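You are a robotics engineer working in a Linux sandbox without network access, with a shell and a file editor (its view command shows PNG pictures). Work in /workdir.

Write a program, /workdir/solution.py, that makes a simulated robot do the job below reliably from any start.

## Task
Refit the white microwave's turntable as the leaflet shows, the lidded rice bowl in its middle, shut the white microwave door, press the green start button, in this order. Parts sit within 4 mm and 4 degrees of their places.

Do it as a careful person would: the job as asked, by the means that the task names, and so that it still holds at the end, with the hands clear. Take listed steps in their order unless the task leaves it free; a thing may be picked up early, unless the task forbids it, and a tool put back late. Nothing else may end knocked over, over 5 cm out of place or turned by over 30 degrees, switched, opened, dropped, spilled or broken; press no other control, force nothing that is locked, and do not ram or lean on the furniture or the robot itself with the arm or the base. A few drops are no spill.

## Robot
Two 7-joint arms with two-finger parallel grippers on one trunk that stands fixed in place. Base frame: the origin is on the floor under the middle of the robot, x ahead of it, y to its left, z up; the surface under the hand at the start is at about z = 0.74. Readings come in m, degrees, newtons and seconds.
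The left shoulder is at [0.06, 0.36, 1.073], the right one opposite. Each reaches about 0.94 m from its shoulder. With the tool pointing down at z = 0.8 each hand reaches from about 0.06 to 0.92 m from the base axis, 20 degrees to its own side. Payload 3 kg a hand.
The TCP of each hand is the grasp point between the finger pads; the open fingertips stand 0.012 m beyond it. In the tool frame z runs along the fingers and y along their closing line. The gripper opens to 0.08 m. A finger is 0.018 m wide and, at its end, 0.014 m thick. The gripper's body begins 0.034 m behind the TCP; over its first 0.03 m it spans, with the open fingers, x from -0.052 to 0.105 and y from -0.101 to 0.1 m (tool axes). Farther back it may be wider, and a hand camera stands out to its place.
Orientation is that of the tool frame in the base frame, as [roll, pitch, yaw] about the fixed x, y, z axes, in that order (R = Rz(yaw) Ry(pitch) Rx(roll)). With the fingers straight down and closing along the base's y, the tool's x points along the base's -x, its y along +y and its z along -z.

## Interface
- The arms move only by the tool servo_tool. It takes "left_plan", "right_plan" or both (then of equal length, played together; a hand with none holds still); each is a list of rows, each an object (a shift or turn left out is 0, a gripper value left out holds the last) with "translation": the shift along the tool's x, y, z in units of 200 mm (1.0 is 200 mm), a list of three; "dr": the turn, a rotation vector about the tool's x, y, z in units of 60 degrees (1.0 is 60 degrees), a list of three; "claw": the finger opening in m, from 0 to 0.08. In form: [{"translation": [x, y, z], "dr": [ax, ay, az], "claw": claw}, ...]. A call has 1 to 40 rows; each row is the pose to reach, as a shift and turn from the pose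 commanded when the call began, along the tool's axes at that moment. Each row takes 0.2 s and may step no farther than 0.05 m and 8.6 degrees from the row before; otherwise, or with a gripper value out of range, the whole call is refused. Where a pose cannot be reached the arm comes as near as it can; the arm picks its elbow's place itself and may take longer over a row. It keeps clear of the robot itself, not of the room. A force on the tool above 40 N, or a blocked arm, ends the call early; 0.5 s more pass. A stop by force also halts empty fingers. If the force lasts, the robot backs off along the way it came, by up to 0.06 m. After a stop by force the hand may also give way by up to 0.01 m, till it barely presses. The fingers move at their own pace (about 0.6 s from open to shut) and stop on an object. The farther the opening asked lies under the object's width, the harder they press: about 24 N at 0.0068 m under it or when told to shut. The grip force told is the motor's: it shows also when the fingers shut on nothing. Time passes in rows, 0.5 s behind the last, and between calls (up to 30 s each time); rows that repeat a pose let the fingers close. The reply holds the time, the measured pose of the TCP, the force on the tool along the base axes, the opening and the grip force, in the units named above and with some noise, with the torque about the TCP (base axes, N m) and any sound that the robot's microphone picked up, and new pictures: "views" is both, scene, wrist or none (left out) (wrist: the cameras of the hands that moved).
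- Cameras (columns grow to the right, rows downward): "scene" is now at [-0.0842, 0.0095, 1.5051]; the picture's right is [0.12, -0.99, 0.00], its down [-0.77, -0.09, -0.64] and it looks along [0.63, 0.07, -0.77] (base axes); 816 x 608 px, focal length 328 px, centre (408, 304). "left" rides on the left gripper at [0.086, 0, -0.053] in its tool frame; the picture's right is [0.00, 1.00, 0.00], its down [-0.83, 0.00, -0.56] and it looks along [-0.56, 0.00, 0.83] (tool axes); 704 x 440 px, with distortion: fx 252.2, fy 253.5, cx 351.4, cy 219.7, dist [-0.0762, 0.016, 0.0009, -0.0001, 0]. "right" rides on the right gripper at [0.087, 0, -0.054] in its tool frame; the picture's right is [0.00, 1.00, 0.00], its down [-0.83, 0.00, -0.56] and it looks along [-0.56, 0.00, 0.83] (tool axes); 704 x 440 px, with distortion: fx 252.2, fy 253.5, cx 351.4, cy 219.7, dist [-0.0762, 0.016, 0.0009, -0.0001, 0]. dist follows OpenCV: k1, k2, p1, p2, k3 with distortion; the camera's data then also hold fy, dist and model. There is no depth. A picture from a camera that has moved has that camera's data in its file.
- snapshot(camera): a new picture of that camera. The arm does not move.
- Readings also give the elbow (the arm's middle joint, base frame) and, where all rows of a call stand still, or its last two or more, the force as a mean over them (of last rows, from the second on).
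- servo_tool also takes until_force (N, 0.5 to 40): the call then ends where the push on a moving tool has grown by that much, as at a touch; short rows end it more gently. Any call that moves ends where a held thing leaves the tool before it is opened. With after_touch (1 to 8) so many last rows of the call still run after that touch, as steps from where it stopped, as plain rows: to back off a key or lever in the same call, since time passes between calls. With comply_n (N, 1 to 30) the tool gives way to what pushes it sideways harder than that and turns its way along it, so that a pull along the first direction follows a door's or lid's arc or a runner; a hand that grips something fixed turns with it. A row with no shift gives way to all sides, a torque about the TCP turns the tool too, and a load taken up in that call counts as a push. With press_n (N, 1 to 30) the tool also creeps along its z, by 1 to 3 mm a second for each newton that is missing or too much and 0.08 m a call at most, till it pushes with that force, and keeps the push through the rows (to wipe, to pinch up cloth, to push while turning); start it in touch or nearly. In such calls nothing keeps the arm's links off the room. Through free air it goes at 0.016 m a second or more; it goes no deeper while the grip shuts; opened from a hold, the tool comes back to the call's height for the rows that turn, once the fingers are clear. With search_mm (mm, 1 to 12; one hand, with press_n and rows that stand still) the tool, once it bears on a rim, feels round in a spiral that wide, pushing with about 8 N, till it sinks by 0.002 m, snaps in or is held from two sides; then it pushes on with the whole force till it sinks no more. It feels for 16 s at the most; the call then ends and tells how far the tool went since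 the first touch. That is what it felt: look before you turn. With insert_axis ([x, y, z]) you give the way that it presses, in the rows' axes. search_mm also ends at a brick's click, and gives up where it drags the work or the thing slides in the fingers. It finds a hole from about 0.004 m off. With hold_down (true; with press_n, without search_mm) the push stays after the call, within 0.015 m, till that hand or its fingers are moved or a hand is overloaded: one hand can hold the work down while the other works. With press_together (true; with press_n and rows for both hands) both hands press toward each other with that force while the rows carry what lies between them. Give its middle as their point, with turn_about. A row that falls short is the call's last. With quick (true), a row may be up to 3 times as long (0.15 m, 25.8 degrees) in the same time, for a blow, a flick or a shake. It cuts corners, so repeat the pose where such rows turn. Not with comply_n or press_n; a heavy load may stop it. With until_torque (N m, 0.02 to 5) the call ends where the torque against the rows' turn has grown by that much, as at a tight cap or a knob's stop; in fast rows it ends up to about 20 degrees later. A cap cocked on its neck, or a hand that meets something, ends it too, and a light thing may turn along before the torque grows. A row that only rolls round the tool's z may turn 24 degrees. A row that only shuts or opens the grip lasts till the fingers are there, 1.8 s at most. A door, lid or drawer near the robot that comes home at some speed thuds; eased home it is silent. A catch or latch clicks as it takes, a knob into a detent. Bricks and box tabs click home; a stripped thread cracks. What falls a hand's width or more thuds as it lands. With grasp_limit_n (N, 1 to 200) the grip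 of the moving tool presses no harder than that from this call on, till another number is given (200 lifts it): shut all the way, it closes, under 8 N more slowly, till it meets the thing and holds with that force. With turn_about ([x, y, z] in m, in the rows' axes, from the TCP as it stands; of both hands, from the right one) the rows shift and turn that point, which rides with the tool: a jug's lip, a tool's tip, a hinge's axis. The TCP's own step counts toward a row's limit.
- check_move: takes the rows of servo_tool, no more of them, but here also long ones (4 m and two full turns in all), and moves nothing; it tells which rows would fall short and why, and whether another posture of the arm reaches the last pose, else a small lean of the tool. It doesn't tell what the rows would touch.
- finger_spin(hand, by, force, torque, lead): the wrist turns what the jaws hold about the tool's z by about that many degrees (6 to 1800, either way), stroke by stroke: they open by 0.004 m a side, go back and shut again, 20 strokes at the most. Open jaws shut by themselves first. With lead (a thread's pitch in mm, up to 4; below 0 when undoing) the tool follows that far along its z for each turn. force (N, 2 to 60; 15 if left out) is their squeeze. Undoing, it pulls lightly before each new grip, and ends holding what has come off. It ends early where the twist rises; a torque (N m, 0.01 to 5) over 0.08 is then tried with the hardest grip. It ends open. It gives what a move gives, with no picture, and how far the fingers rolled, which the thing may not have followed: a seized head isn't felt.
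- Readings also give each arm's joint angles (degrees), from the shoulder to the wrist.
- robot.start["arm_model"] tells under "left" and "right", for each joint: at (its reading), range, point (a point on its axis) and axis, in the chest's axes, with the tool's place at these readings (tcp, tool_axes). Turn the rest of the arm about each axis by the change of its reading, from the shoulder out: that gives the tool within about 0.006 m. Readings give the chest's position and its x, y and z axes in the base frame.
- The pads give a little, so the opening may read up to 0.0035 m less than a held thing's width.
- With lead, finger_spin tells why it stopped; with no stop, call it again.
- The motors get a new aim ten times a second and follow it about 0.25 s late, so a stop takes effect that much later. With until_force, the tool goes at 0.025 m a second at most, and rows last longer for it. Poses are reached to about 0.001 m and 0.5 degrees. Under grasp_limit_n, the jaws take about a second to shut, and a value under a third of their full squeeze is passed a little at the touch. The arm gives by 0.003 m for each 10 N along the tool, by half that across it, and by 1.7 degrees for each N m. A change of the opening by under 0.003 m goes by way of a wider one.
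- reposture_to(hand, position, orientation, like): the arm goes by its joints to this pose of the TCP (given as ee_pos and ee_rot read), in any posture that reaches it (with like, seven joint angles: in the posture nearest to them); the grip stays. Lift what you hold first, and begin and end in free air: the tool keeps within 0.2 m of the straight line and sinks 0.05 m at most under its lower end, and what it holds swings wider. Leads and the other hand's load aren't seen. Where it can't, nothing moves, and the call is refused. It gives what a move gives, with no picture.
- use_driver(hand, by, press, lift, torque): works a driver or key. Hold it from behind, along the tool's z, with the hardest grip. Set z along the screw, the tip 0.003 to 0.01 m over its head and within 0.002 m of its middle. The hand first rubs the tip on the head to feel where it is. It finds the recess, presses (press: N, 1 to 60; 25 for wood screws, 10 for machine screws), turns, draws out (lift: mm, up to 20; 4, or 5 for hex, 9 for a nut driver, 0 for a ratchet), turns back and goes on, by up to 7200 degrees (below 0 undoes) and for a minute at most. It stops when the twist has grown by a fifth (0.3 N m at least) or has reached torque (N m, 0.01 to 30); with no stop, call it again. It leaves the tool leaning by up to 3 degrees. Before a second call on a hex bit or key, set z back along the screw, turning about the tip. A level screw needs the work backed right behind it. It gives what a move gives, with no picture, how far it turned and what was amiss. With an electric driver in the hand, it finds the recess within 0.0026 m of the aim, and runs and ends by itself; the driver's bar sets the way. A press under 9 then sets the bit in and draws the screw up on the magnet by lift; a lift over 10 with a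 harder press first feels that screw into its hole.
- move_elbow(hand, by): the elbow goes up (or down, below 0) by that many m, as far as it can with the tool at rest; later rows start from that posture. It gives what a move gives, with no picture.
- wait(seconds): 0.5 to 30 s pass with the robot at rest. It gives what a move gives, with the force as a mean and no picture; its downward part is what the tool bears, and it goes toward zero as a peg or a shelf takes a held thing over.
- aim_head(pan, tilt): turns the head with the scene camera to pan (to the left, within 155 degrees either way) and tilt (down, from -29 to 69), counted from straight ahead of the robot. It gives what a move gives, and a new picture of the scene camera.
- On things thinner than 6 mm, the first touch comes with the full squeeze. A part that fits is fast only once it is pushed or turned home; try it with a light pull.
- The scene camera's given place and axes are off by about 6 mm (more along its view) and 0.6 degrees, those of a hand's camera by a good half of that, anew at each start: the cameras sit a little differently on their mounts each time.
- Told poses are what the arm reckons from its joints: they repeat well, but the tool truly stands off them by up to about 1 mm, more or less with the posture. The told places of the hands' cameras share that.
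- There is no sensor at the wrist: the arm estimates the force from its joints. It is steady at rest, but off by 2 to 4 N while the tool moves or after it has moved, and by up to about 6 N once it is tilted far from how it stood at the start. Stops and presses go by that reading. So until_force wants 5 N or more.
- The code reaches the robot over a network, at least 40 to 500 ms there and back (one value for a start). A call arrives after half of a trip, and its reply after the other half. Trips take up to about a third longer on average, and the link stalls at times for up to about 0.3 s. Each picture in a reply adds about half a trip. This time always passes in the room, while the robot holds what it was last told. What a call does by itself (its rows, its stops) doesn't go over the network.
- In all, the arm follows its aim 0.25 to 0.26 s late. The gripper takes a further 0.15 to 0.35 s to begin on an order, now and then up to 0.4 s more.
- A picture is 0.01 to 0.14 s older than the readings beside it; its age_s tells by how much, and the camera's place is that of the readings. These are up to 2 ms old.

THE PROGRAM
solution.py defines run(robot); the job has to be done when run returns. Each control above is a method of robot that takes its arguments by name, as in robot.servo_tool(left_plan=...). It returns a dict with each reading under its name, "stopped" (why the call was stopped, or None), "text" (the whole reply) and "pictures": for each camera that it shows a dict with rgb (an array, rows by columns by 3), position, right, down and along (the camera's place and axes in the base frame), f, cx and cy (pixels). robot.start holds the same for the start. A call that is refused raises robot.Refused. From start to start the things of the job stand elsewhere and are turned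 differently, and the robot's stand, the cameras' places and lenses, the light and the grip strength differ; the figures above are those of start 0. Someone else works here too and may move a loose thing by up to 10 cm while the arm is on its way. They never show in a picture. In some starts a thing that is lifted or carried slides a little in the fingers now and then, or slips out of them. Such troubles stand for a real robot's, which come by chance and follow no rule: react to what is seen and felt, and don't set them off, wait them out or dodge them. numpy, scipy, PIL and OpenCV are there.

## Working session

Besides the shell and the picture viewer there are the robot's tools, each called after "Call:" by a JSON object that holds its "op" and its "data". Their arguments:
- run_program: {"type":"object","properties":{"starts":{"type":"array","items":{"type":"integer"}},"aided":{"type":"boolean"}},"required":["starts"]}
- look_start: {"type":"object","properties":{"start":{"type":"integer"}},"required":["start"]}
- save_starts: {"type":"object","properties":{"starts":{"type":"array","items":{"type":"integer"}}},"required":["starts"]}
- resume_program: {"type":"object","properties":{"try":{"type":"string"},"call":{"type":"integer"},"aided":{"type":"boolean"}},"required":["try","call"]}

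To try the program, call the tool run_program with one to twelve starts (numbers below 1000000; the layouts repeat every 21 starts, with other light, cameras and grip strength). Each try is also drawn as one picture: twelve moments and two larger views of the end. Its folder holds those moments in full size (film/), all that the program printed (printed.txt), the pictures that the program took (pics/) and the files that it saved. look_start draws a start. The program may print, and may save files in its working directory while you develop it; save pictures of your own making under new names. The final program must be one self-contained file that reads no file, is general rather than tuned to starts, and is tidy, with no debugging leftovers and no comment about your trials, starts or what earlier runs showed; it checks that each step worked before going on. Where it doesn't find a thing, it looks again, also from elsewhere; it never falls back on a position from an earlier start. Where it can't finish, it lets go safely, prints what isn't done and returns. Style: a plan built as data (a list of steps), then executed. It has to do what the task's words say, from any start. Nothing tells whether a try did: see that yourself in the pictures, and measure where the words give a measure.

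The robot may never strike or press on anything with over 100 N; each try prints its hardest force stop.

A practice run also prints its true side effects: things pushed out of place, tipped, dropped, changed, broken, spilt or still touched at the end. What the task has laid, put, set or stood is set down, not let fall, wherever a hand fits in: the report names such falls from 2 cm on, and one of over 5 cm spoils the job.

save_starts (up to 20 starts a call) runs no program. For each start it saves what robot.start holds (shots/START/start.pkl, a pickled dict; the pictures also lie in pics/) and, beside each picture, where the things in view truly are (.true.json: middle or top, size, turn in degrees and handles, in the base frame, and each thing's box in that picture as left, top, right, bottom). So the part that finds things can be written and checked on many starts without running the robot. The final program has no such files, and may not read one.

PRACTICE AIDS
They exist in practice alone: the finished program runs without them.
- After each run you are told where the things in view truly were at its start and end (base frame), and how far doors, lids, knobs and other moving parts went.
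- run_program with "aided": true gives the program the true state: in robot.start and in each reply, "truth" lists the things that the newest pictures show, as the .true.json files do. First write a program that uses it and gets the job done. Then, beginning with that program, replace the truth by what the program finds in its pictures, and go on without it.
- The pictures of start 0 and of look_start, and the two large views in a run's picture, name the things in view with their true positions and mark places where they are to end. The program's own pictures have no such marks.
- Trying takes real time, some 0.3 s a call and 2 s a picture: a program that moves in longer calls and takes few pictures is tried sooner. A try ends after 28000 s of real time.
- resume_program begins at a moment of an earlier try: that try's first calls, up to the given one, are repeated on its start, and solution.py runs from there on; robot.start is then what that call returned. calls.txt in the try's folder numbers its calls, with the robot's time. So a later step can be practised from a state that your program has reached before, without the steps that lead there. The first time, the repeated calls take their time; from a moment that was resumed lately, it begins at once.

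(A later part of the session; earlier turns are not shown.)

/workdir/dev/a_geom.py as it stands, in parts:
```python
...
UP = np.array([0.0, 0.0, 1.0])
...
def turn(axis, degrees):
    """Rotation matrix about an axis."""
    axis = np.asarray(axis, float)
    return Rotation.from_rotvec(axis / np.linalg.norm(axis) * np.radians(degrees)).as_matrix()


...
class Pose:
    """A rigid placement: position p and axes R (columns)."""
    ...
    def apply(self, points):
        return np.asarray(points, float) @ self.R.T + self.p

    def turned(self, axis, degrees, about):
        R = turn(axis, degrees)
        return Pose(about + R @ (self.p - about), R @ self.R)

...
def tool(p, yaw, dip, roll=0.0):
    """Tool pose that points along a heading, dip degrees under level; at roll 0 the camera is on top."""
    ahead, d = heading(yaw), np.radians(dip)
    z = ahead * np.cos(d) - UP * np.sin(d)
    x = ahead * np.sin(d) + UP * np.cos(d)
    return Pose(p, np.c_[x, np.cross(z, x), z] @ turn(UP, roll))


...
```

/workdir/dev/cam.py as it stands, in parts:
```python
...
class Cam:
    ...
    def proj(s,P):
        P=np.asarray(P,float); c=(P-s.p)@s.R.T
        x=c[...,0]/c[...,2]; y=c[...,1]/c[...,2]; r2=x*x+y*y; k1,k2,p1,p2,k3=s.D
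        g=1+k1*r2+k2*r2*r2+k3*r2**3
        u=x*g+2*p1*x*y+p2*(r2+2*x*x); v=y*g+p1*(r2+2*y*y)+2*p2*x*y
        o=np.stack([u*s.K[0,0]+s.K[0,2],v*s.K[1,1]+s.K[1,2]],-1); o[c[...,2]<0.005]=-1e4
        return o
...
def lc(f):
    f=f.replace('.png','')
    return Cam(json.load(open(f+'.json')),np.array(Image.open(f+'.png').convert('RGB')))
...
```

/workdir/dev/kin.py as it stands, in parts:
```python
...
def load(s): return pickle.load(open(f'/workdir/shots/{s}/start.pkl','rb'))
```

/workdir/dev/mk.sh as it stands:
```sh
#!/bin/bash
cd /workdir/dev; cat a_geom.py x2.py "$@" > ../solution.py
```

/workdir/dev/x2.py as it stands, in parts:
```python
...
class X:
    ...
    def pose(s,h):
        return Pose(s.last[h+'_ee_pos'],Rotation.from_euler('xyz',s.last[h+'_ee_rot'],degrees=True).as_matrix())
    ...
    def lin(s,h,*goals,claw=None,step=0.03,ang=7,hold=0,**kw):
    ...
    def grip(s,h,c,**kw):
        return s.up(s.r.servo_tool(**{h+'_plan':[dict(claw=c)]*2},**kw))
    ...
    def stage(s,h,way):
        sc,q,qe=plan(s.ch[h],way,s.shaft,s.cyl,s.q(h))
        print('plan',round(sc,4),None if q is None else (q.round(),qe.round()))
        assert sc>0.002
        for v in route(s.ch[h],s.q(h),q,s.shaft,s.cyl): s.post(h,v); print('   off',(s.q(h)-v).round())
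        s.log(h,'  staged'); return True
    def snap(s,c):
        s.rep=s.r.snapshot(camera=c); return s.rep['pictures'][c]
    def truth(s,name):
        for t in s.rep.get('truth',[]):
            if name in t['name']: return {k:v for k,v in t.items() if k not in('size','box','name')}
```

View /workdir/pics/m2.png

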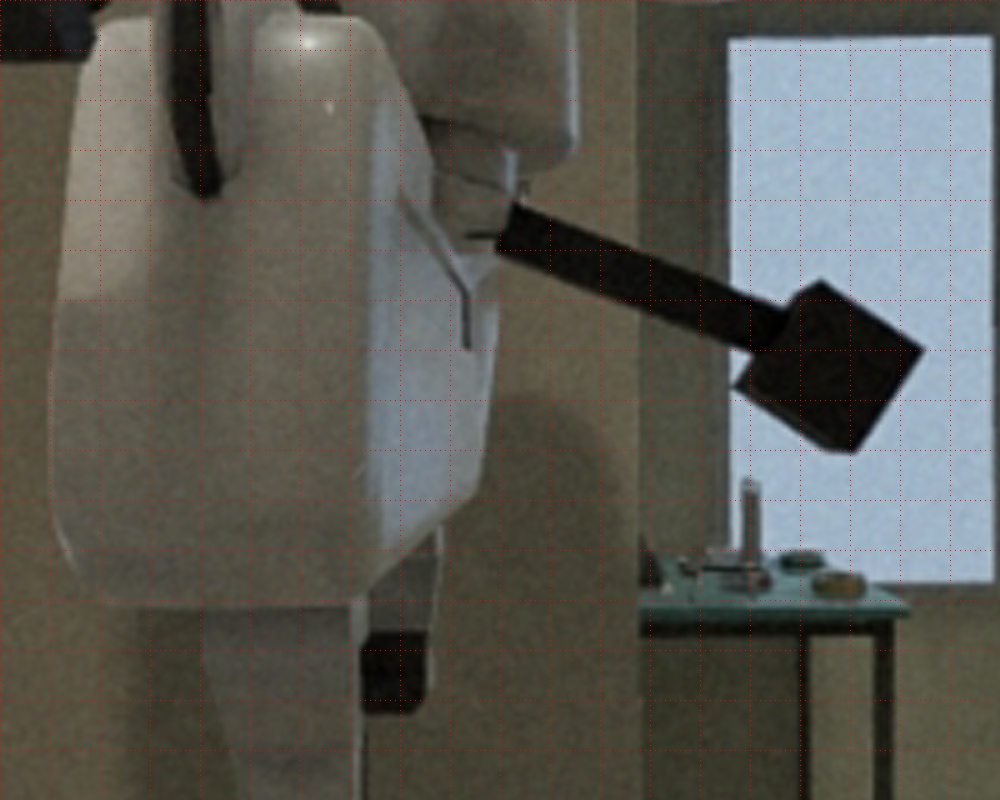

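```bash
cd /workdir/dev
cat > e3.py <<'EOF'
SH=np.array([0.731,0.16,0.782]); PL=np.array([0.579,-0.311,0.784]); BO=np.array([0.442,0.026,0.767]); LI=np.array([0.508,-0.122,0.758])
CYL=[(PL,.123,.795),(BO,.061,.795),(LI,.064,.776)]
def run(robot):
    x=X(robot); x.shaft=SH; x.cyl=CYL; h='left'
    x.lin('left',Pose((0.4,0.2,1.15),x.pose('left').R))
    x.lin('right',tool((0.35,-0.33,1.3),0,90,180))
    P=PL; first=True
    def say(tag):
        l=x.last; x.snap(h); t=x.truth('glass'); print(tag,l[h+'_opening'],l[h+'_grip_force'],l[h+'_wrist_force'],l['stopped'] or '',*t.values()); return t
    for r,z,dip,sw in ((.114,.788,30,0),(.109,.7858,27,0),(.104,.784,22,0),(.098,.783,16,0),(.111,.7868,29,35)):
        g=tool([P[0]-r,P[1],z],0,dip,-90); g=Pose(g.p,g.R@turn([0,1,0],-sw)); pre=g+g.R[:,2]*-.045
        if first: x.stage(h,[pre+UP*.06,pre,g]); first=False
        x.lin(h,pre,claw=.025); x.lin(h,g,until_force=8)
        x.grip(h,0,grasp_limit_n=15.5); print('--',r,dip,sw,g.R[:,2]); say('shut')
        tip=g.apply([0,0,.012]); ps=[g]
        for a,dz in ((12,0),(20,0),(28,.0),(28,.03)):
            ps.append(g.turned([0,1,0],-a,tip)+UP*dz); x.lin(h,ps[-1],step=.005,ang=2,hold=3); t=say((a,dz))
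        x.lin(h,*ps[-2::-1],step=.005,ang=2); x.grip(h,.025); x.lin(h,pre); P=say('back')['centre']
EOF
./mk.sh e3.py
```

```text
(no output)
```

Call:
{"op": "run_program", "data": {"starts": [10], "aided": true}}

```text
start 10: the program ran to its end; ended at 145 s after 84 calls; force stops 1, the hardest at 40 N; side effects: none; picture: runs/010_start10/film.png
truly, at the start (base frame, m): roller ring middle [0.491, 0.225, 0.747], turned -102.0 degrees; small glass turntable middle [0.579, -0.311, 0.784], turned -100.0 degrees; bowl of lemon rice middle [0.442, 0.026, 0.767], turned -90.0 degrees; splatter lid middle [0.508, -0.122, 0.758], turned -100.0 degrees; drive coupler middle [0.519, 0.241, 0.746], turned -78.0 degrees; white microwave door middle [0.402, 0.315, 0.89], turned to 90.0 degrees (shut 0.0, open 90.0); green start button middle [0.566, -0.085, 0.812], slid to -0.0 (shut 0.0, open 0.003); white microwave time dial middle [0.559, -0.063, 0.89], turned to 0.0 degrees (shut 0.0, open 300.0); red stop button middle [0.566, -0.041, 0.812], slid to -0.0 (shut 0.0, open 0.003); turntable leaflet middle [0.725, 0.103, 1.153], turned -90.0 degrees; drying stand middle [0.579, -0.311, 0.76], turned -100.0 degrees; turntable drive shaft middle [0.731, 0.16, 0.787], turned to 0.0 degrees (shut 0.0, open 90.0)
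truly, at the end (base frame, m): roller ring middle [0.491, 0.225, 0.747], turned -102.0 degrees; small glass turntable middle [0.558, -0.317, 0.784], turned -102.0 degrees; bowl of lemon rice middle [0.442, 0.026, 0.767], turned -90.0 degrees; splatter lid middle [0.508, -0.122, 0.758], turned -100.0 degrees; drive coupler middle [0.519, 0.241, 0.746], turned -78.0 degrees; white microwave door middle [0.402, 0.315, 0.89], turned to 90.0 degrees (shut 0.0, open 90.0); green start button middle [0.566, -0.085, 0.812], slid to -0.0 (shut 0.0, open 0.003); drying stand middle [0.579, -0.311, 0.76], turned -100.0 degrees; white microwave time dial middle [0.559, -0.063, 0.89], turned to 0.0 degrees (shut 0.0, open 300.0); red stop button middle [0.566, -0.041, 0.812], slid to -0.0 (shut 0.0, open 0.003)
truly, parts that move: white microwave door turns from 0 (shut) to 90 (open) degrees: 90 at the start, 90 to 90 on the way, 90 at the end; green start button slides from 0 (shut) to 3 (open) mm: -0 at the start, -0 to -0 on the way, -0 at the end; white microwave time dial turns from 0 (shut) to 300 (open) degrees: 0 at the start, 0 to 0 on the way, 0 at the end; red stop button slides from 0 (shut) to 3 (open) mm: -0 at the start, -0 to -0 on the way, -0 at the end; turntable drive shaft turns from 0 (shut) to 90 (open) degrees: 0 at the start, 0 to 0 on the way, 0 at the end
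1]  [0.578, -0.308, 0.791] -99.0 6 [0.766, 0.815]
(28, 0.03) 0.0 21.3 [-2.7, -2.2, 0.2] stopped in row 9 (left hand): the held thing left the tool; the commanded pose is now the measured one [0.6, -0.309, 0.784] -97.0 0 [0.773, 0.795]
back 0.0251 0.1 [-1.7, -0.2, -1.3]  [0.606, -0.309, 0.784] -97.0 0 [0.773, 0.795]
-- 0.109 27 0 [ 0.891  0.    -0.454]
shut 0.0072 16.6 [-1.3, -0.7, 1.0]  [0.606, -0.309, 0.784] -97.0 0 [0.773, 0.795]
(12, 0) 0.008 17.1 [-0.2, -2.3, 5.1]  [0.606, -0.309, 0.784] -97.0 0 [0.773, 0.795]
(20, 0) 0.0099 17.0 [-1.7, 0.6, 9.3]  [0.606, -0.309, 0.784] -97.0 0 [0.773, 0.795]
(28, 0.0) 0.0103 16.6 [-2.2, 0.5, 16.9]  [0.604, -0.309, 0.79] -97.0 4 [0.77, 0.811]
(28, 0.03) 0.0133 17.0 [-3.5, -1.3, -6.8]  [0.601, -0.307, 0.789] -97.0 7 [0.763, 0.814]
back 0.0255 1.3 [-2.4, -0.7, -4.0]  [0.567, -0.309, 0.787] -97.0 3 [0.77, 0.804]
-- 0.104 22 0 [ 0.9272  0.     -0.3746]
shut 0.0095 14.7 [-2.1, -0.7, -0.3]  [0.566, -0.309, 0.784] -97.0 0 [0.773, 0.795]
(12, 0) 0.0068 16.0 [1.1, -1.1, 3.1]  [0.567, -0.309, 0.784] -97.0 0 [0.773, 0.795]
(20, 0) 0.0076 17.4 [-1.5, -1.0, 2.6]  [0.566, -0.309, 0.787] -97.0 4 [0.768, 0.806]
(28, 0.0) 0.008 18.9 [-1.1, -1.1, 2.9]  [0.565, -0.31, 0.79] -98.0 7 [0.764, 0.816]
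(28, 0.03) 0.0129 16.7 [-1.8, -1.7, -7.2]  [0.563, -0.312, 0.795] -98.0 8 [0.767, 0.823]
back 0.0255 0.1 [-1.3, -0.6, -1.2]  [0.564, -0.311, 0.784] -98.0 0 [0.773, 0.795]
-- 0.098 16 0 [ 0.9613  0.     -0.2756]
shut 0.0091 17.9 [-3.0, -0.7, 2.1]  [0.564, -0.311, 0.784] -98.0 0 [0.773, 0.795]
(12, 0) 0.0061 15.9 [-3.1, -0.3, 6.7]  [0.565, -0.311, 0.784] -98.0 0 [0.773, 0.795]
(20, 0) 0.0057 16.0 [-2.1, -3.2, 5.2]  [0.564, -0.311, 0.788] -98.0 5 [0.766, 0.81]
(28, 0.0) 0.0068 16.7 [-3.2, -0.8, 0.0]  [0.564, -0.311, 0.791] -99.0 7 [0.763, 0.818]
(28, 0.03) 0.0118 17.6 [-2.4, -1.6, -7.1]  [0.564, -0.312, 0.801] -99.0 5 [0.777, 0.825]
back 0.0247 0.0 [-1.5, -2.2, -0.3]  [0.562, -0.311, 0.784] -98.0 0 [0.773, 0.795]
-- 0.111 29 35 [ 0.7164 -0.5736 -0.3971]
shut 0.0084 14.7 [-1.5, 2.0, 0.8]  [0.562, -0.311, 0.784] -98.0 0 [0.773, 0.795]
(12, 0) 0.0072 20.5 [-2.2, 0.2, -0.6]  [0.562, -0.31, 0.786] -98.0 3 [0.769, 0.804]
(20, 0) 0.0106 16.9 [-1.1, 0.1, -1.4]  [0.561, -0.312, 0.785] -98.0 2 [0.77, 0.8]
(28, 0.0) 0.0129 16.5 [0.1, 0.0, -1.4]  [0.56, -0.312, 0.787] -99.0 4 [0.768, 0.806]
(28, 0.03) 0.0163 17.0 [-1.5, -0.1, -8.0]  [0.557, -0.317, 0.797] -102.0 8 [0.766, 0.828]
back 0.0251 0.1 [-0.1, 0.6, -0.7]  [0.558, -0.317, 0.784] -102.0 0 [0.773, 0.795]
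```

```bash
cd /workdir/dev
cat > t2.py <<'EOF'
from cam import *
import glob
from kin import load
a=lc('/workdir/runs/004_start1/pics/021_right').rgb; b=lc('/workdir/runs/004_start1/pics/032_right').rgb
z=lambda im:np.hstack([cv2.resize(im[290:380,185:275],None,fx=5,fy=5,interpolation=cv2.INTER_CUBIC),cv2.resize(im[290:380,445:535],None,fx=5,fy=5,interpolation=cv2.INTER_CUBIC)])
L=np.vstack([z(a),z(b)])
def sect(c,ctr,g=1.5):
    d=np.array(ctr)-c.p[:2]; d/=np.linalg.norm(d); n=np.array([d[1],-d[0]])
    s=np.arange(-.07,.07,.0002)[:700]; zs=np.arange(.81,.72,-.0002)[:450]
    P=np.stack(np.broadcast_arrays(ctr[0]+s[None]*n[0],ctr[1]+s[None]*n[1],zs[:,None]),-1); uv=c.proj(P).astype(np.float32)
    im=cv2.remap(c.rgb,uv[...,0],uv[...,1],cv2.INTER_CUBIC); im=np.clip(im*g,0,255).astype(np.uint8); im[::50,::5]=255; im[::5,::50]=255; print(c.p); return im
c16=Cam(load(16)['pictures']['scene'])
Image.fromarray(np.hstack([L,np.vstack([sect(c16,(.583,-.262)),sect(c16,(.492,-.124))])])).save('../pics/m2.png')
EOF
python3 t2.py
```

```text
[-0.1674 -0.8615  1.1565]
[-0.1674 -0.8615  1.1565]
```

View /workdir/pics/m2.png

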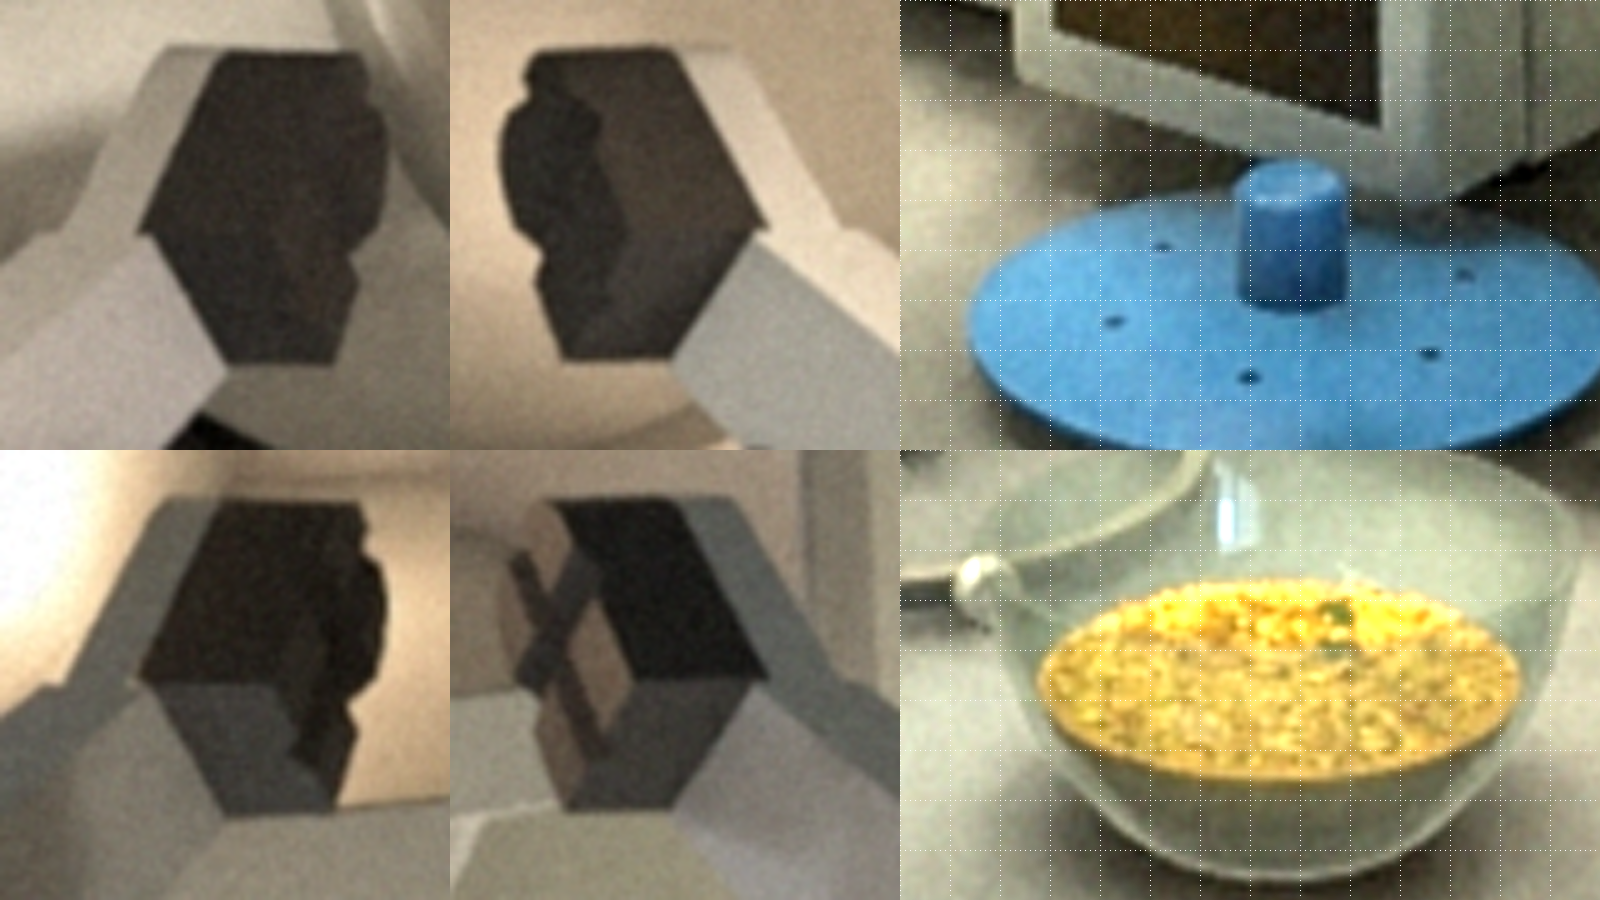

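```bash
cd /workdir; ls; ls dev runs; cat dev/a_geom.py
```

```text
dev
layouts.txt
pics
runs
shots
solution.py
start0
dev:
a_geom.py
cam.py
e1.py
e2.py
e3.py
e4.py
e5.py
kin.py
mk.sh
mont.py
t1.py
t2.py
t3.py
t4.py
t5.py
t6.py
x2.py
xlib.py

runs:
003_start21
004_start1
005_start1
006_start1
007_start10
008_start1
009_start11
009_start12
009_start14
009_start15
009_start16
009_start17
009_start18
009_start2
009_start20
009_start3
009_start4
009_start5
010_start10
import cv2
import numpy as np
from scipy import ndimage
from scipy.optimize import least_squares
from scipy.spatial.transform import Rotation

UP = np.array([0.0, 0.0, 1.0])


# ---------------------------------------------------------------- poses

def turn(axis, degrees):
    """Rotation matrix about an axis."""
    axis = np.asarray(axis, float)
    return Rotation.from_rotvec(axis / np.linalg.norm(axis) * np.radians(degrees)).as_matrix()


def heading(degrees):
    """Level unit vector."""
    a = np.radians(degrees)
    return np.stack([np.cos(a), np.sin(a), 0 * a], -1)


def wrap(degrees, period=360.0):
    return (degrees + period / 2) % period - period / 2


class Pose:
    """A rigid placement: position p and axes R (columns)."""

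    def __init__(self, p, R=np.eye(3)):
        self.p, self.R = np.array(p, float), np.array(R, float)

    def __mul__(self, other):
        return Pose(self.p + self.R @ other.p, self.R @ other.R)

    def __add__(self, shift):
        return Pose(self.p + shift, self.R)

    def inverse(self):
        return Pose(-self.R.T @ self.p, self.R.T)

    def apply(self, points):
        return np.asarray(points, float) @ self.R.T + self.p

    def turned(self, axis, degrees, about):
        R = turn(axis, degrees)
        return Pose(about + R @ (self.p - about), R @ self.R)

    def rotvec_to(self, other):
        return Rotation.from_matrix(self.R.T @ other.R).as_rotvec()

    def steps_to(self, other, stride, degrees):
        """Evenly spaced poses on the straight way to another pose, that one included."""
        w = self.rotvec_to(other)
        n = int(np.ceil(max(np.linalg.norm(other.p - self.p) / stride,
                            np.degrees(np.linalg.norm(w)) / degrees, 1)))
        return [Pose(self.p + (other.p - self.p) * k / n,
                     self.R @ Rotation.from_rotvec(w * k / n).as_matrix()) for k in range(1, n + 1)]

    @property
    def yaw(self):
        return np.degrees(np.arctan2(self.R[1, 0] - self.R[0, 1], self.R[0, 0] + self.R[1, 1]))

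    @property
    def tilt(self):
        return np.degrees(np.arccos(np.clip(self.R[2, 2], -1, 1)))


def level(p, yaw=0.0):
    return Pose(p, turn(UP, yaw))


def tool(p, yaw, dip, roll=0.0):
    """Tool pose that points along a heading, dip degrees under level; at roll 0 the camera is on top."""
    ahead, d = heading(yaw), np.radians(dip)
    z = ahead * np.cos(d) - UP * np.sin(d)
    x = ahead * np.sin(d) + UP * np.cos(d)
    return Pose(p, np.c_[x, np.cross(z, x), z] @ turn(UP, roll))


# ---------------------------------------------------------------- the arm's shape and reach

def ball_grid(xs, ys, zs, radius):
    return [(x, y, z, radius) for x in xs for y in ys for z in zs]


HAND_BALLS = np.array(
    ball_grid((-.011, .011), np.linspace(-.09, .09, 7), (-.046,), .012)
    + ball_grid((0,), np.linspace(-.08, .08, 7), (-.066, -.092), .025)
    + ball_grid((0,), (-.07, .07), (-.12,), .024)
    + ball_grid((0,), (0,), (-.125, -.15, -.175, -.2, -.225, -.245), .047)
    + [(.094, 0, -.065, .025), (.06, 0, -.08, .015), (0, 0, -.08, .034)])


class Chain:
    """Kinematics of one arm, for many postures at once (joint angles in degrees)."""

    def __init__(self, start, hand):
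        model = start["arm_model"][hand]
        chest = Pose(start["chest position"], np.array(start["chest axes"]).T)
        self.zero = np.array(model["at"])
        self.low, self.high = np.array(model["range"]).T
        self.points = chest.apply(model["point"])
        axes = np.array(model["axis"]) @ chest.R.T
        self.axes = axes / np.linalg.norm(axes, axis=1)[:, None]
        self.skews = [np.cross(np.eye(3), a) for a in self.axes]
        self.tcp = chest * Pose(model["tcp"], Rotation.from_matrix(np.array(model["tool_axes"]).T).as_matrix())
        self.inward = 1.0 if hand == "right" else -1.0

    def frames(self, Q):
        """Tool positions, tool axes, joint points and joint axes."""
        angles = np.radians(Q - self.zero)[:, :, None, None]
        R, t = np.tile(np.eye(3), (len(Q), 1, 1)), np.zeros((len(Q), 3))
        points, axes = [], []
        for i, K in enumerate(self.skews):
            points.append(R @ self.points[i] + t)
            axes.append(R @ self.axes[i])
            R = R @ (np.eye(3) + np.sin(angles[:, i]) * K + (1 - np.cos(angles[:, i])) * (K @ K))
            t = points[-1] - R @ self.points[i]
        return R @ self.tcp.p + t, R @ self.tcp.R, np.stack(points, 1), np.stack(axes, 1)

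    def pose(self, q):
        p, R, _, _ = self.frames(np.array([q], float))
        return Pose(p[0], R[0])

    def approach(self, Q, goal, rounds):
        """Least-motion steps toward a pose, as the arm itself takes them; gives postures and misses."""
        for _ in range(rounds):
            p, R, points, axes = self.frames(Q)
            error = np.c_[goal.p - p, Rotation.from_matrix(goal.R @ R.transpose(0, 2, 1)).as_rotvec()]
            Jt = np.concatenate([np.cross(axes, p[:, None] - points), axes], 2)
            step = (Jt @ np.linalg.solve(Jt.transpose(0, 2, 1) @ Jt + 1e-5 * np.eye(6), error[..., None]))[..., 0]
            Q = Q + np.degrees(step / np.maximum(1, np.abs(step).max(1) / 0.4)[:, None])
        return Q, np.linalg.norm(error, axis=1)

    def slack(self, Q):
        """Degrees left to the nearest joint limit."""
        return np.minimum(Q - self.low, self.high - Q).min(-1)

    def postures(self, goal, count=120):
        """A spread of elbow-up postures that reach a pose."""
        seeds = np.random.default_rng(0).uniform([-60, -20, -100, 50, -160, -25, -200],
                                                 [120, 90, 100, 150, 160, 70, 110], (count, 7))
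        Q, miss = self.approach(seeds, goal, 25)
        Q[:, 6] = wrap(Q[:, 6] + 45) - 45
        Q = Q[(miss < 1e-3) & (self.slack(Q) > 1.5) & (np.abs(Q[:, 2]) < 125)]
        return Q[np.unique(np.round(Q / 10), axis=0, return_index=True)[1]]

    def balls(self, Q):
        """Centres and radii of balls that cover the arm and the gripper's body."""
        p, R, points, axes = self.frames(Q)
        elbow, wrist, fore = points[:, 3], points[:, 5], axes[:, 4] * self.inward
        across, side = axes[:, 3], axes[:, 5] * self.inward
        links = [(elbow + across * s, .065) for s in (-.05, .05)]
        links += [((points[:, 1] + 3 * points[:, 2]) / 4, .07)]
        links += [(wrist - fore * back + side * out, radius) for back, out, radius in (
            (.33, 0, .06), (.27, 0, .06), (.22, 0, .06), (.18, .04, .055), (.13, .075, .038),
            (.09, .085, .036), (.05, .085, .04), (0, .08, .05), (0, .04, .052), (0, -.01, .052))]
        hand = p[:, None] + HAND_BALLS[:, :3] @ R.transpose(0, 2, 1)
        return (np.concatenate([np.stack([c for c, _ in links], 1), hand], 1),
                np.r_[[r for _, r in links], HAND_BALLS[:, 3]])
```

```bash
cd /workdir; cat dev/x2.py; cat dev/cam.py; cat dev/kin.py; cat dev/mk.sh; cat dev/mont.py; cat dev/e5.py
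```

```text
np.set_printoptions(precision=4,suppress=True,linewidth=200)
BOXES=np.array([
 [(-.131,-.28,.76),(.16,.168,.782)],[(-.131,-.28,1.0),(.16,.168,1.02)],[(-.131,.151,.76),(.16,.168,1.02)],
 [(-.131,-.28,.76),(.16,-.151,1.02)],[(-.163,-.28,.76),(0,-.169,1.02)],[(.135,-.28,.76),(.16,.168,1.02)],
 [(-.183,-.247,.866),(0,-.199,.914)],
 [(-.498,.136,.76),(-.161,.168,1.02)],[(-.48,.136,.79),(-.452,.213,.99)],[(-.11,-.3,1.02),(.15,.17,1.29)],
 [(-.42,-.8,0),(.5,-.595,3)],[(-.4,.23,0),(.5,2,.93)],[(-.385,-.33,0),(.5,.23,.74)],[(-.275,-.6,0),(.5,0,.74)]])
def clear(C,r,shaft,cyl,boxes=BOXES):
    L=C-np.r_[shaft[:2],0]
    d=np.maximum(boxes[:,0]-L[...,None,:],L[...,None,:]-boxes[:,1])
    g=(np.linalg.norm(np.maximum(d,0),axis=-1)+np.minimum(d.max(-1),0)).min(-1)
    for c,rad,top in cyl:
        a=np.linalg.norm(C[...,:2]-np.array(c)[:2],axis=-1)-rad; b=C[...,2]-top
        g=np.minimum(g,np.hypot(np.maximum(a,0),np.maximum(b,0))+np.minimum(np.maximum(a,b),0))
    return (g-r).min(-1)
def plan(ch,way,shaft,cyl,near=None):
    Q=ch.postures(way[-1])
    if not len(Q): return -1,None,None
    Qe=Q; sc=np.minimum(clear(*ch.balls(Q),shaft,cyl),0.002*(ch.slack(Q)+1))
    for a,b in zip(way[:0:-1],way[-2::-1]):
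        for p in a.steps_to(b,.025,6):
            Q,m=ch.approach(Q,p,2); sc=np.minimum(sc,np.minimum(clear(*ch.balls(Q),shaft,cyl),0.002*(ch.slack(Q)+1)))-(m>0.01)
    k=np.argmax(sc if near is None else np.minimum(sc,.02)-1e-5*np.abs(Q-near).sum(1))
    return sc[k],Q[k],Qe[k]
def route(ch,a,b,shaft,cyl):
    W=np.array([1,1,.8,.8,.5,.4,.25])
    gap=lambda Q: clear(*ch.balls(Q),shaft,cyl)
    ends=np.array([a,b]); g0=gap(ends)-.003
    def free(u,v):
        Q=np.linspace(u,v,int(np.linalg.norm((u-v)*W)/2.5)+2)[1:]
        need=np.minimum(.03,(g0+.0006*np.linalg.norm((Q[:,None]-ends)*W,axis=2)).min(1))
        ok=gap(Q)>need
        return Q if ok.all() else Q[:np.argmin(ok)], ok.all()
    rng=np.random.default_rng(1)
    trees=[[[a]],[[b]]]; way=[a,b] if free(a,b)[1] else None
    for k in range(600):
        if way: break
        aim=np.clip(a+(b-a)*rng.random()+[0,-20,0,0,0,15,0]+rng.normal(size=7)*min(15+k/5,50),ch.low+4,ch.high-4)
        tips=[]
        for t in (trees[k%2],trees[1-k%2]):
            br=min(t,key=lambda w:np.linalg.norm((w[-1]-aim)*W)); Q,whole=free(br[-1],aim)
            if not len(Q): break
            aim=Q[-1]; t.append(br+[aim])
        else:
            if whole: way=trees[0][-1]+trees[1][-1][-2::-1]
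    print('   rrt',k)
    if not way: return None
    dense=[a]+[q for u,v in zip(way,way[1:]) for q in np.linspace(u,v,5)[1:]]
    out=[]; i=0
    while i<len(dense)-1:
        j=next(j for j in range(len(dense)-1,i,-1) if j==i+1 or free(dense[i],dense[j])[1])
        out+=list(np.linspace(dense[i],dense[j],int(np.abs((dense[i]-dense[j])*W).max()/45)+2)[1:]); i=j
    return out
class X:
    def __init__(s,robot,st=None):
        import pickle
        s.r=robot; s.last=dict(robot.start); st=robot.start if 'arm_model' in robot.start else st
        s.ch={h:Chain(st,h) for h in ('left','right')} if st else None
    def up(s,rep):
        s.last.update(rep); s.rep=rep; return rep
    def pose(s,h):
        return Pose(s.last[h+'_ee_pos'],Rotation.from_euler('xyz',s.last[h+'_ee_rot'],degrees=True).as_matrix())
    def q(s,h): return np.array(s.last[h+'_joint angles'])
    def log(s,h,tag=''):
        l=s.last
        print(tag,'t',l['t'],'p',l[h+'_ee_pos'],'F',l[h+'_wrist_force'],'T',l[h+'_wrist_torque'],'open',l[h+'_opening'],l[h+'_grip_force'],'q',s.q(h).round().astype(int).tolist(),l.get('stopped') or '',[x for x in l['text'].split('\n') if 'sound' in x or 'heard' in x] or '')
    def lin(s,h,*goals,claw=None,step=0.03,ang=7,hold=0,**kw):
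        a=s.pose(h); pts=[]
        for g in goals: pts+=(pts[-1] if pts else a).steps_to(g,step,ang)
        pts+=[pts[-1]]*hold
        while pts:
            part,pts=pts[:40],pts[40:]
            rows=[dict(translation=(a.R.T@(p.p-a.p)/0.2).tolist(),dr=(np.degrees(a.rotvec_to(p))/60).tolist()) for p in part]
            if claw is not None:
                for r in rows: r['claw']=claw
            rep=s.up(s.r.servo_tool(**{h+'_plan':rows},**kw)); a=part[-1]
            if rep['stopped']: break
        return rep
    def grip(s,h,c,**kw):
        return s.up(s.r.servo_tool(**{h+'_plan':[dict(claw=c)]*2},**kw))
    def post(s,h,q):
        P=s.ch[h].pose(q)
        return s.up(s.r.reposture_to(hand=h,position=P.p.tolist(),orientation=Rotation.from_matrix(P.R).as_euler('xyz',degrees=True).tolist(),like=[float(a) for a in q]))
    def stage(s,h,way):
        sc,q,qe=plan(s.ch[h],way,s.shaft,s.cyl,s.q(h))
        print('plan',round(sc,4),None if q is None else (q.round(),qe.round()))
        assert sc>0.002
        for v in route(s.ch[h],s.q(h),q,s.shaft,s.cyl): s.post(h,v); print('   off',(s.q(h)-v).round())
        s.log(h,'  staged'); return True
    def snap(s,c):
        s.rep=s.r.snapshot(camera=c); return s.rep['pictures'][c]
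    def truth(s,name):
        for t in s.rep.get('truth',[]):
            if name in t['name']: return {k:v for k,v in t.items() if k not in('size','box','name')}
import numpy as np, cv2, json
from PIL import Image
class Cam:
    def __init__(s,d,rgb=None):
        s.rgb=d['rgb'] if rgb is None else rgb
        s.p=np.array(d['position']); s.R=np.array([d['right'],d['down'],d['along']])
        s.K=np.array([[d['f'],0,d['cx']],[0,d.get('fy',d['f']),d['cy']],[0,0,1]]); s.D=np.array(d.get('dist',[0]*5),float)
    def proj(s,P):
        P=np.asarray(P,float); c=(P-s.p)@s.R.T
        x=c[...,0]/c[...,2]; y=c[...,1]/c[...,2]; r2=x*x+y*y; k1,k2,p1,p2,k3=s.D
        g=1+k1*r2+k2*r2*r2+k3*r2**3
        u=x*g+2*p1*x*y+p2*(r2+2*x*x); v=y*g+p1*(r2+2*y*y)+2*p2*x*y
        o=np.stack([u*s.K[0,0]+s.K[0,2],v*s.K[1,1]+s.K[1,2]],-1); o[c[...,2]<0.005]=-1e4
        return o
    def ray(s,u,v):
        n=cv2.undistortPointsIter(np.array([[[u,v]]],float),s.K,s.D,None,None,(3,50,1e-9))[0,0]
        d=s.R.T@np.r_[n,1]; return d/np.linalg.norm(d)
    def hit(s,u,v,val,ax=2):
        d=s.ray(u,v); return s.p+d*(val-s.p[ax])/d[ax]
    def ortho(s,c,half,res):
        a=np.arange(-half,half+1e-9,res)
        P=np.stack(np.broadcast_arrays(c[0]-a[:,None],c[1]-a[None,:],c[2]),-1)
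        uv=s.proj(P).astype(np.float32)
        return cv2.remap(s.rgb,uv[...,0],uv[...,1],cv2.INTER_CUBIC)
def lc(f):
    f=f.replace('.png','')
    return Cam(json.load(open(f+'.json')),np.array(Image.open(f+'.png').convert('RGB')))
def tri(obs):
    A=np.zeros((3,3));b=np.zeros(3)
    for c,u,v in obs:
        d=c.ray(u,v); M=np.eye(3)-np.outer(d,d); A+=M; b+=M@c.p
    return np.linalg.solve(A,b)
np.set_printoptions(precision=4,suppress=True,linewidth=200)
import numpy as np, pickle
from scipy.spatial.transform import Rotation as Rot
from scipy.optimize import least_squares
def rodr(a,t):
    K=np.array([[0,-a[2],a[1]],[a[2],0,-a[0]],[-a[1],a[0],0]])
    return np.eye(3)+np.sin(t)*K+(1-np.cos(t))*K@K
class Arm:
    def __init__(s,start,hand):
        m=start['arm_model'][hand]; c=np.array(start['chest position'])
        s.q0=np.array(m['at']); s.rng=np.array(m['range']); s.pt=np.array(m['point'])+c
        s.ax=np.array(m['axis']); s.ax/=np.linalg.norm(s.ax,axis=1)[:,None]
        s.tcp=np.array(m['tcp'])+c; s.R=Rot.from_matrix(np.array(m['tool_axes']).T).as_matrix()
    def fk(s,q):
        R=np.eye(3); t=np.zeros(3); P=[];A=[]
        for i in range(7):
            P.append(R@s.pt[i]+t); A.append(R@s.ax[i])
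            Ri=rodr(s.ax[i],np.radians(q[i]-s.q0[i]))
            t=t+R@(s.pt[i]-Ri@s.pt[i]); R=R@Ri
        return R@s.tcp+t,R@s.R,np.array(P),np.array(A)
    def ik(s,p,R,q0,w=1e-5,margin=3):
        def f(q):
            a,B,_,_=s.fk(q)
            return np.r_[a-p,0.3*Rot.from_matrix(B@R.T).as_rotvec(),w*(q-q0)]
        lo,hi=s.rng[:,0]+margin,s.rng[:,1]-margin
        r=least_squares(f,np.clip(q0,lo+.01,hi-.01),bounds=(lo,hi),max_nfev=60)
        return r.x,np.linalg.norm(r.fun[:6])
def tool(yaw,dip,roll=0):
    """z points along heading yaw, dip below level; roll 0: camera on top"""
    y,d=np.radians([yaw,dip])
    z=np.array([np.cos(y)*np.cos(d),np.sin(y)*np.cos(d),-np.sin(d)])
    x=np.array([np.cos(y)*np.sin(d),np.sin(y)*np.sin(d),np.cos(d)])
    return np.c_[x,np.cross(z,x),z]@rodr([0,0,1],np.radians(roll))
def load(s): return pickle.load(open(f'/workdir/shots/{s}/start.pkl','rb'))
#!/bin/bash
cd /workdir/dev; cat a_geom.py x2.py "$@" > ../solution.py
import sys,glob
from PIL import Image, ImageDraw
out=sys.argv[1]; cols=int(sys.argv[2]); sc=float(sys.argv[3]); fs=sys.argv[4:]
ims=[Image.open(f).convert('RGB') for f in fs]
w=int(max(i.width for i in ims)*sc); h=int(max(i.height for i in ims)*sc)
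W=Image.new('RGB',(w*cols,h*((len(ims)+cols-1)//cols)))
for k,(i,f) in enumerate(zip(ims,fs)):
    i=i.resize((int(i.width*sc),int(i.height*sc)),Image.LANCZOS); ImageDraw.Draw(i).text((3,3),'/'.join(f.split('/')[-3::2]),fill=(255,255,0))
    W.paste(i,((k%cols)*w,(k//cols)*h))
W.save(out)
def run(robot):
    x=X(robot)
    x.lin('left',Pose((0.33,0.25,1.2),x.pose('left').R),claw=0,hold=5)
    x.lin('right',Pose((0.33,-0.2,1.15),x.pose('right').R),claw=0,hold=5)
    x.up(robot.wait(seconds=1))
    print('GRIP',x.last['left_grip_force'],x.last['right_grip_force'])
    x.up(robot.servo_tool(left_plan=[dict(claw=.08)]*3,right_plan=[dict(claw=.08)]*3,views='both'))
```

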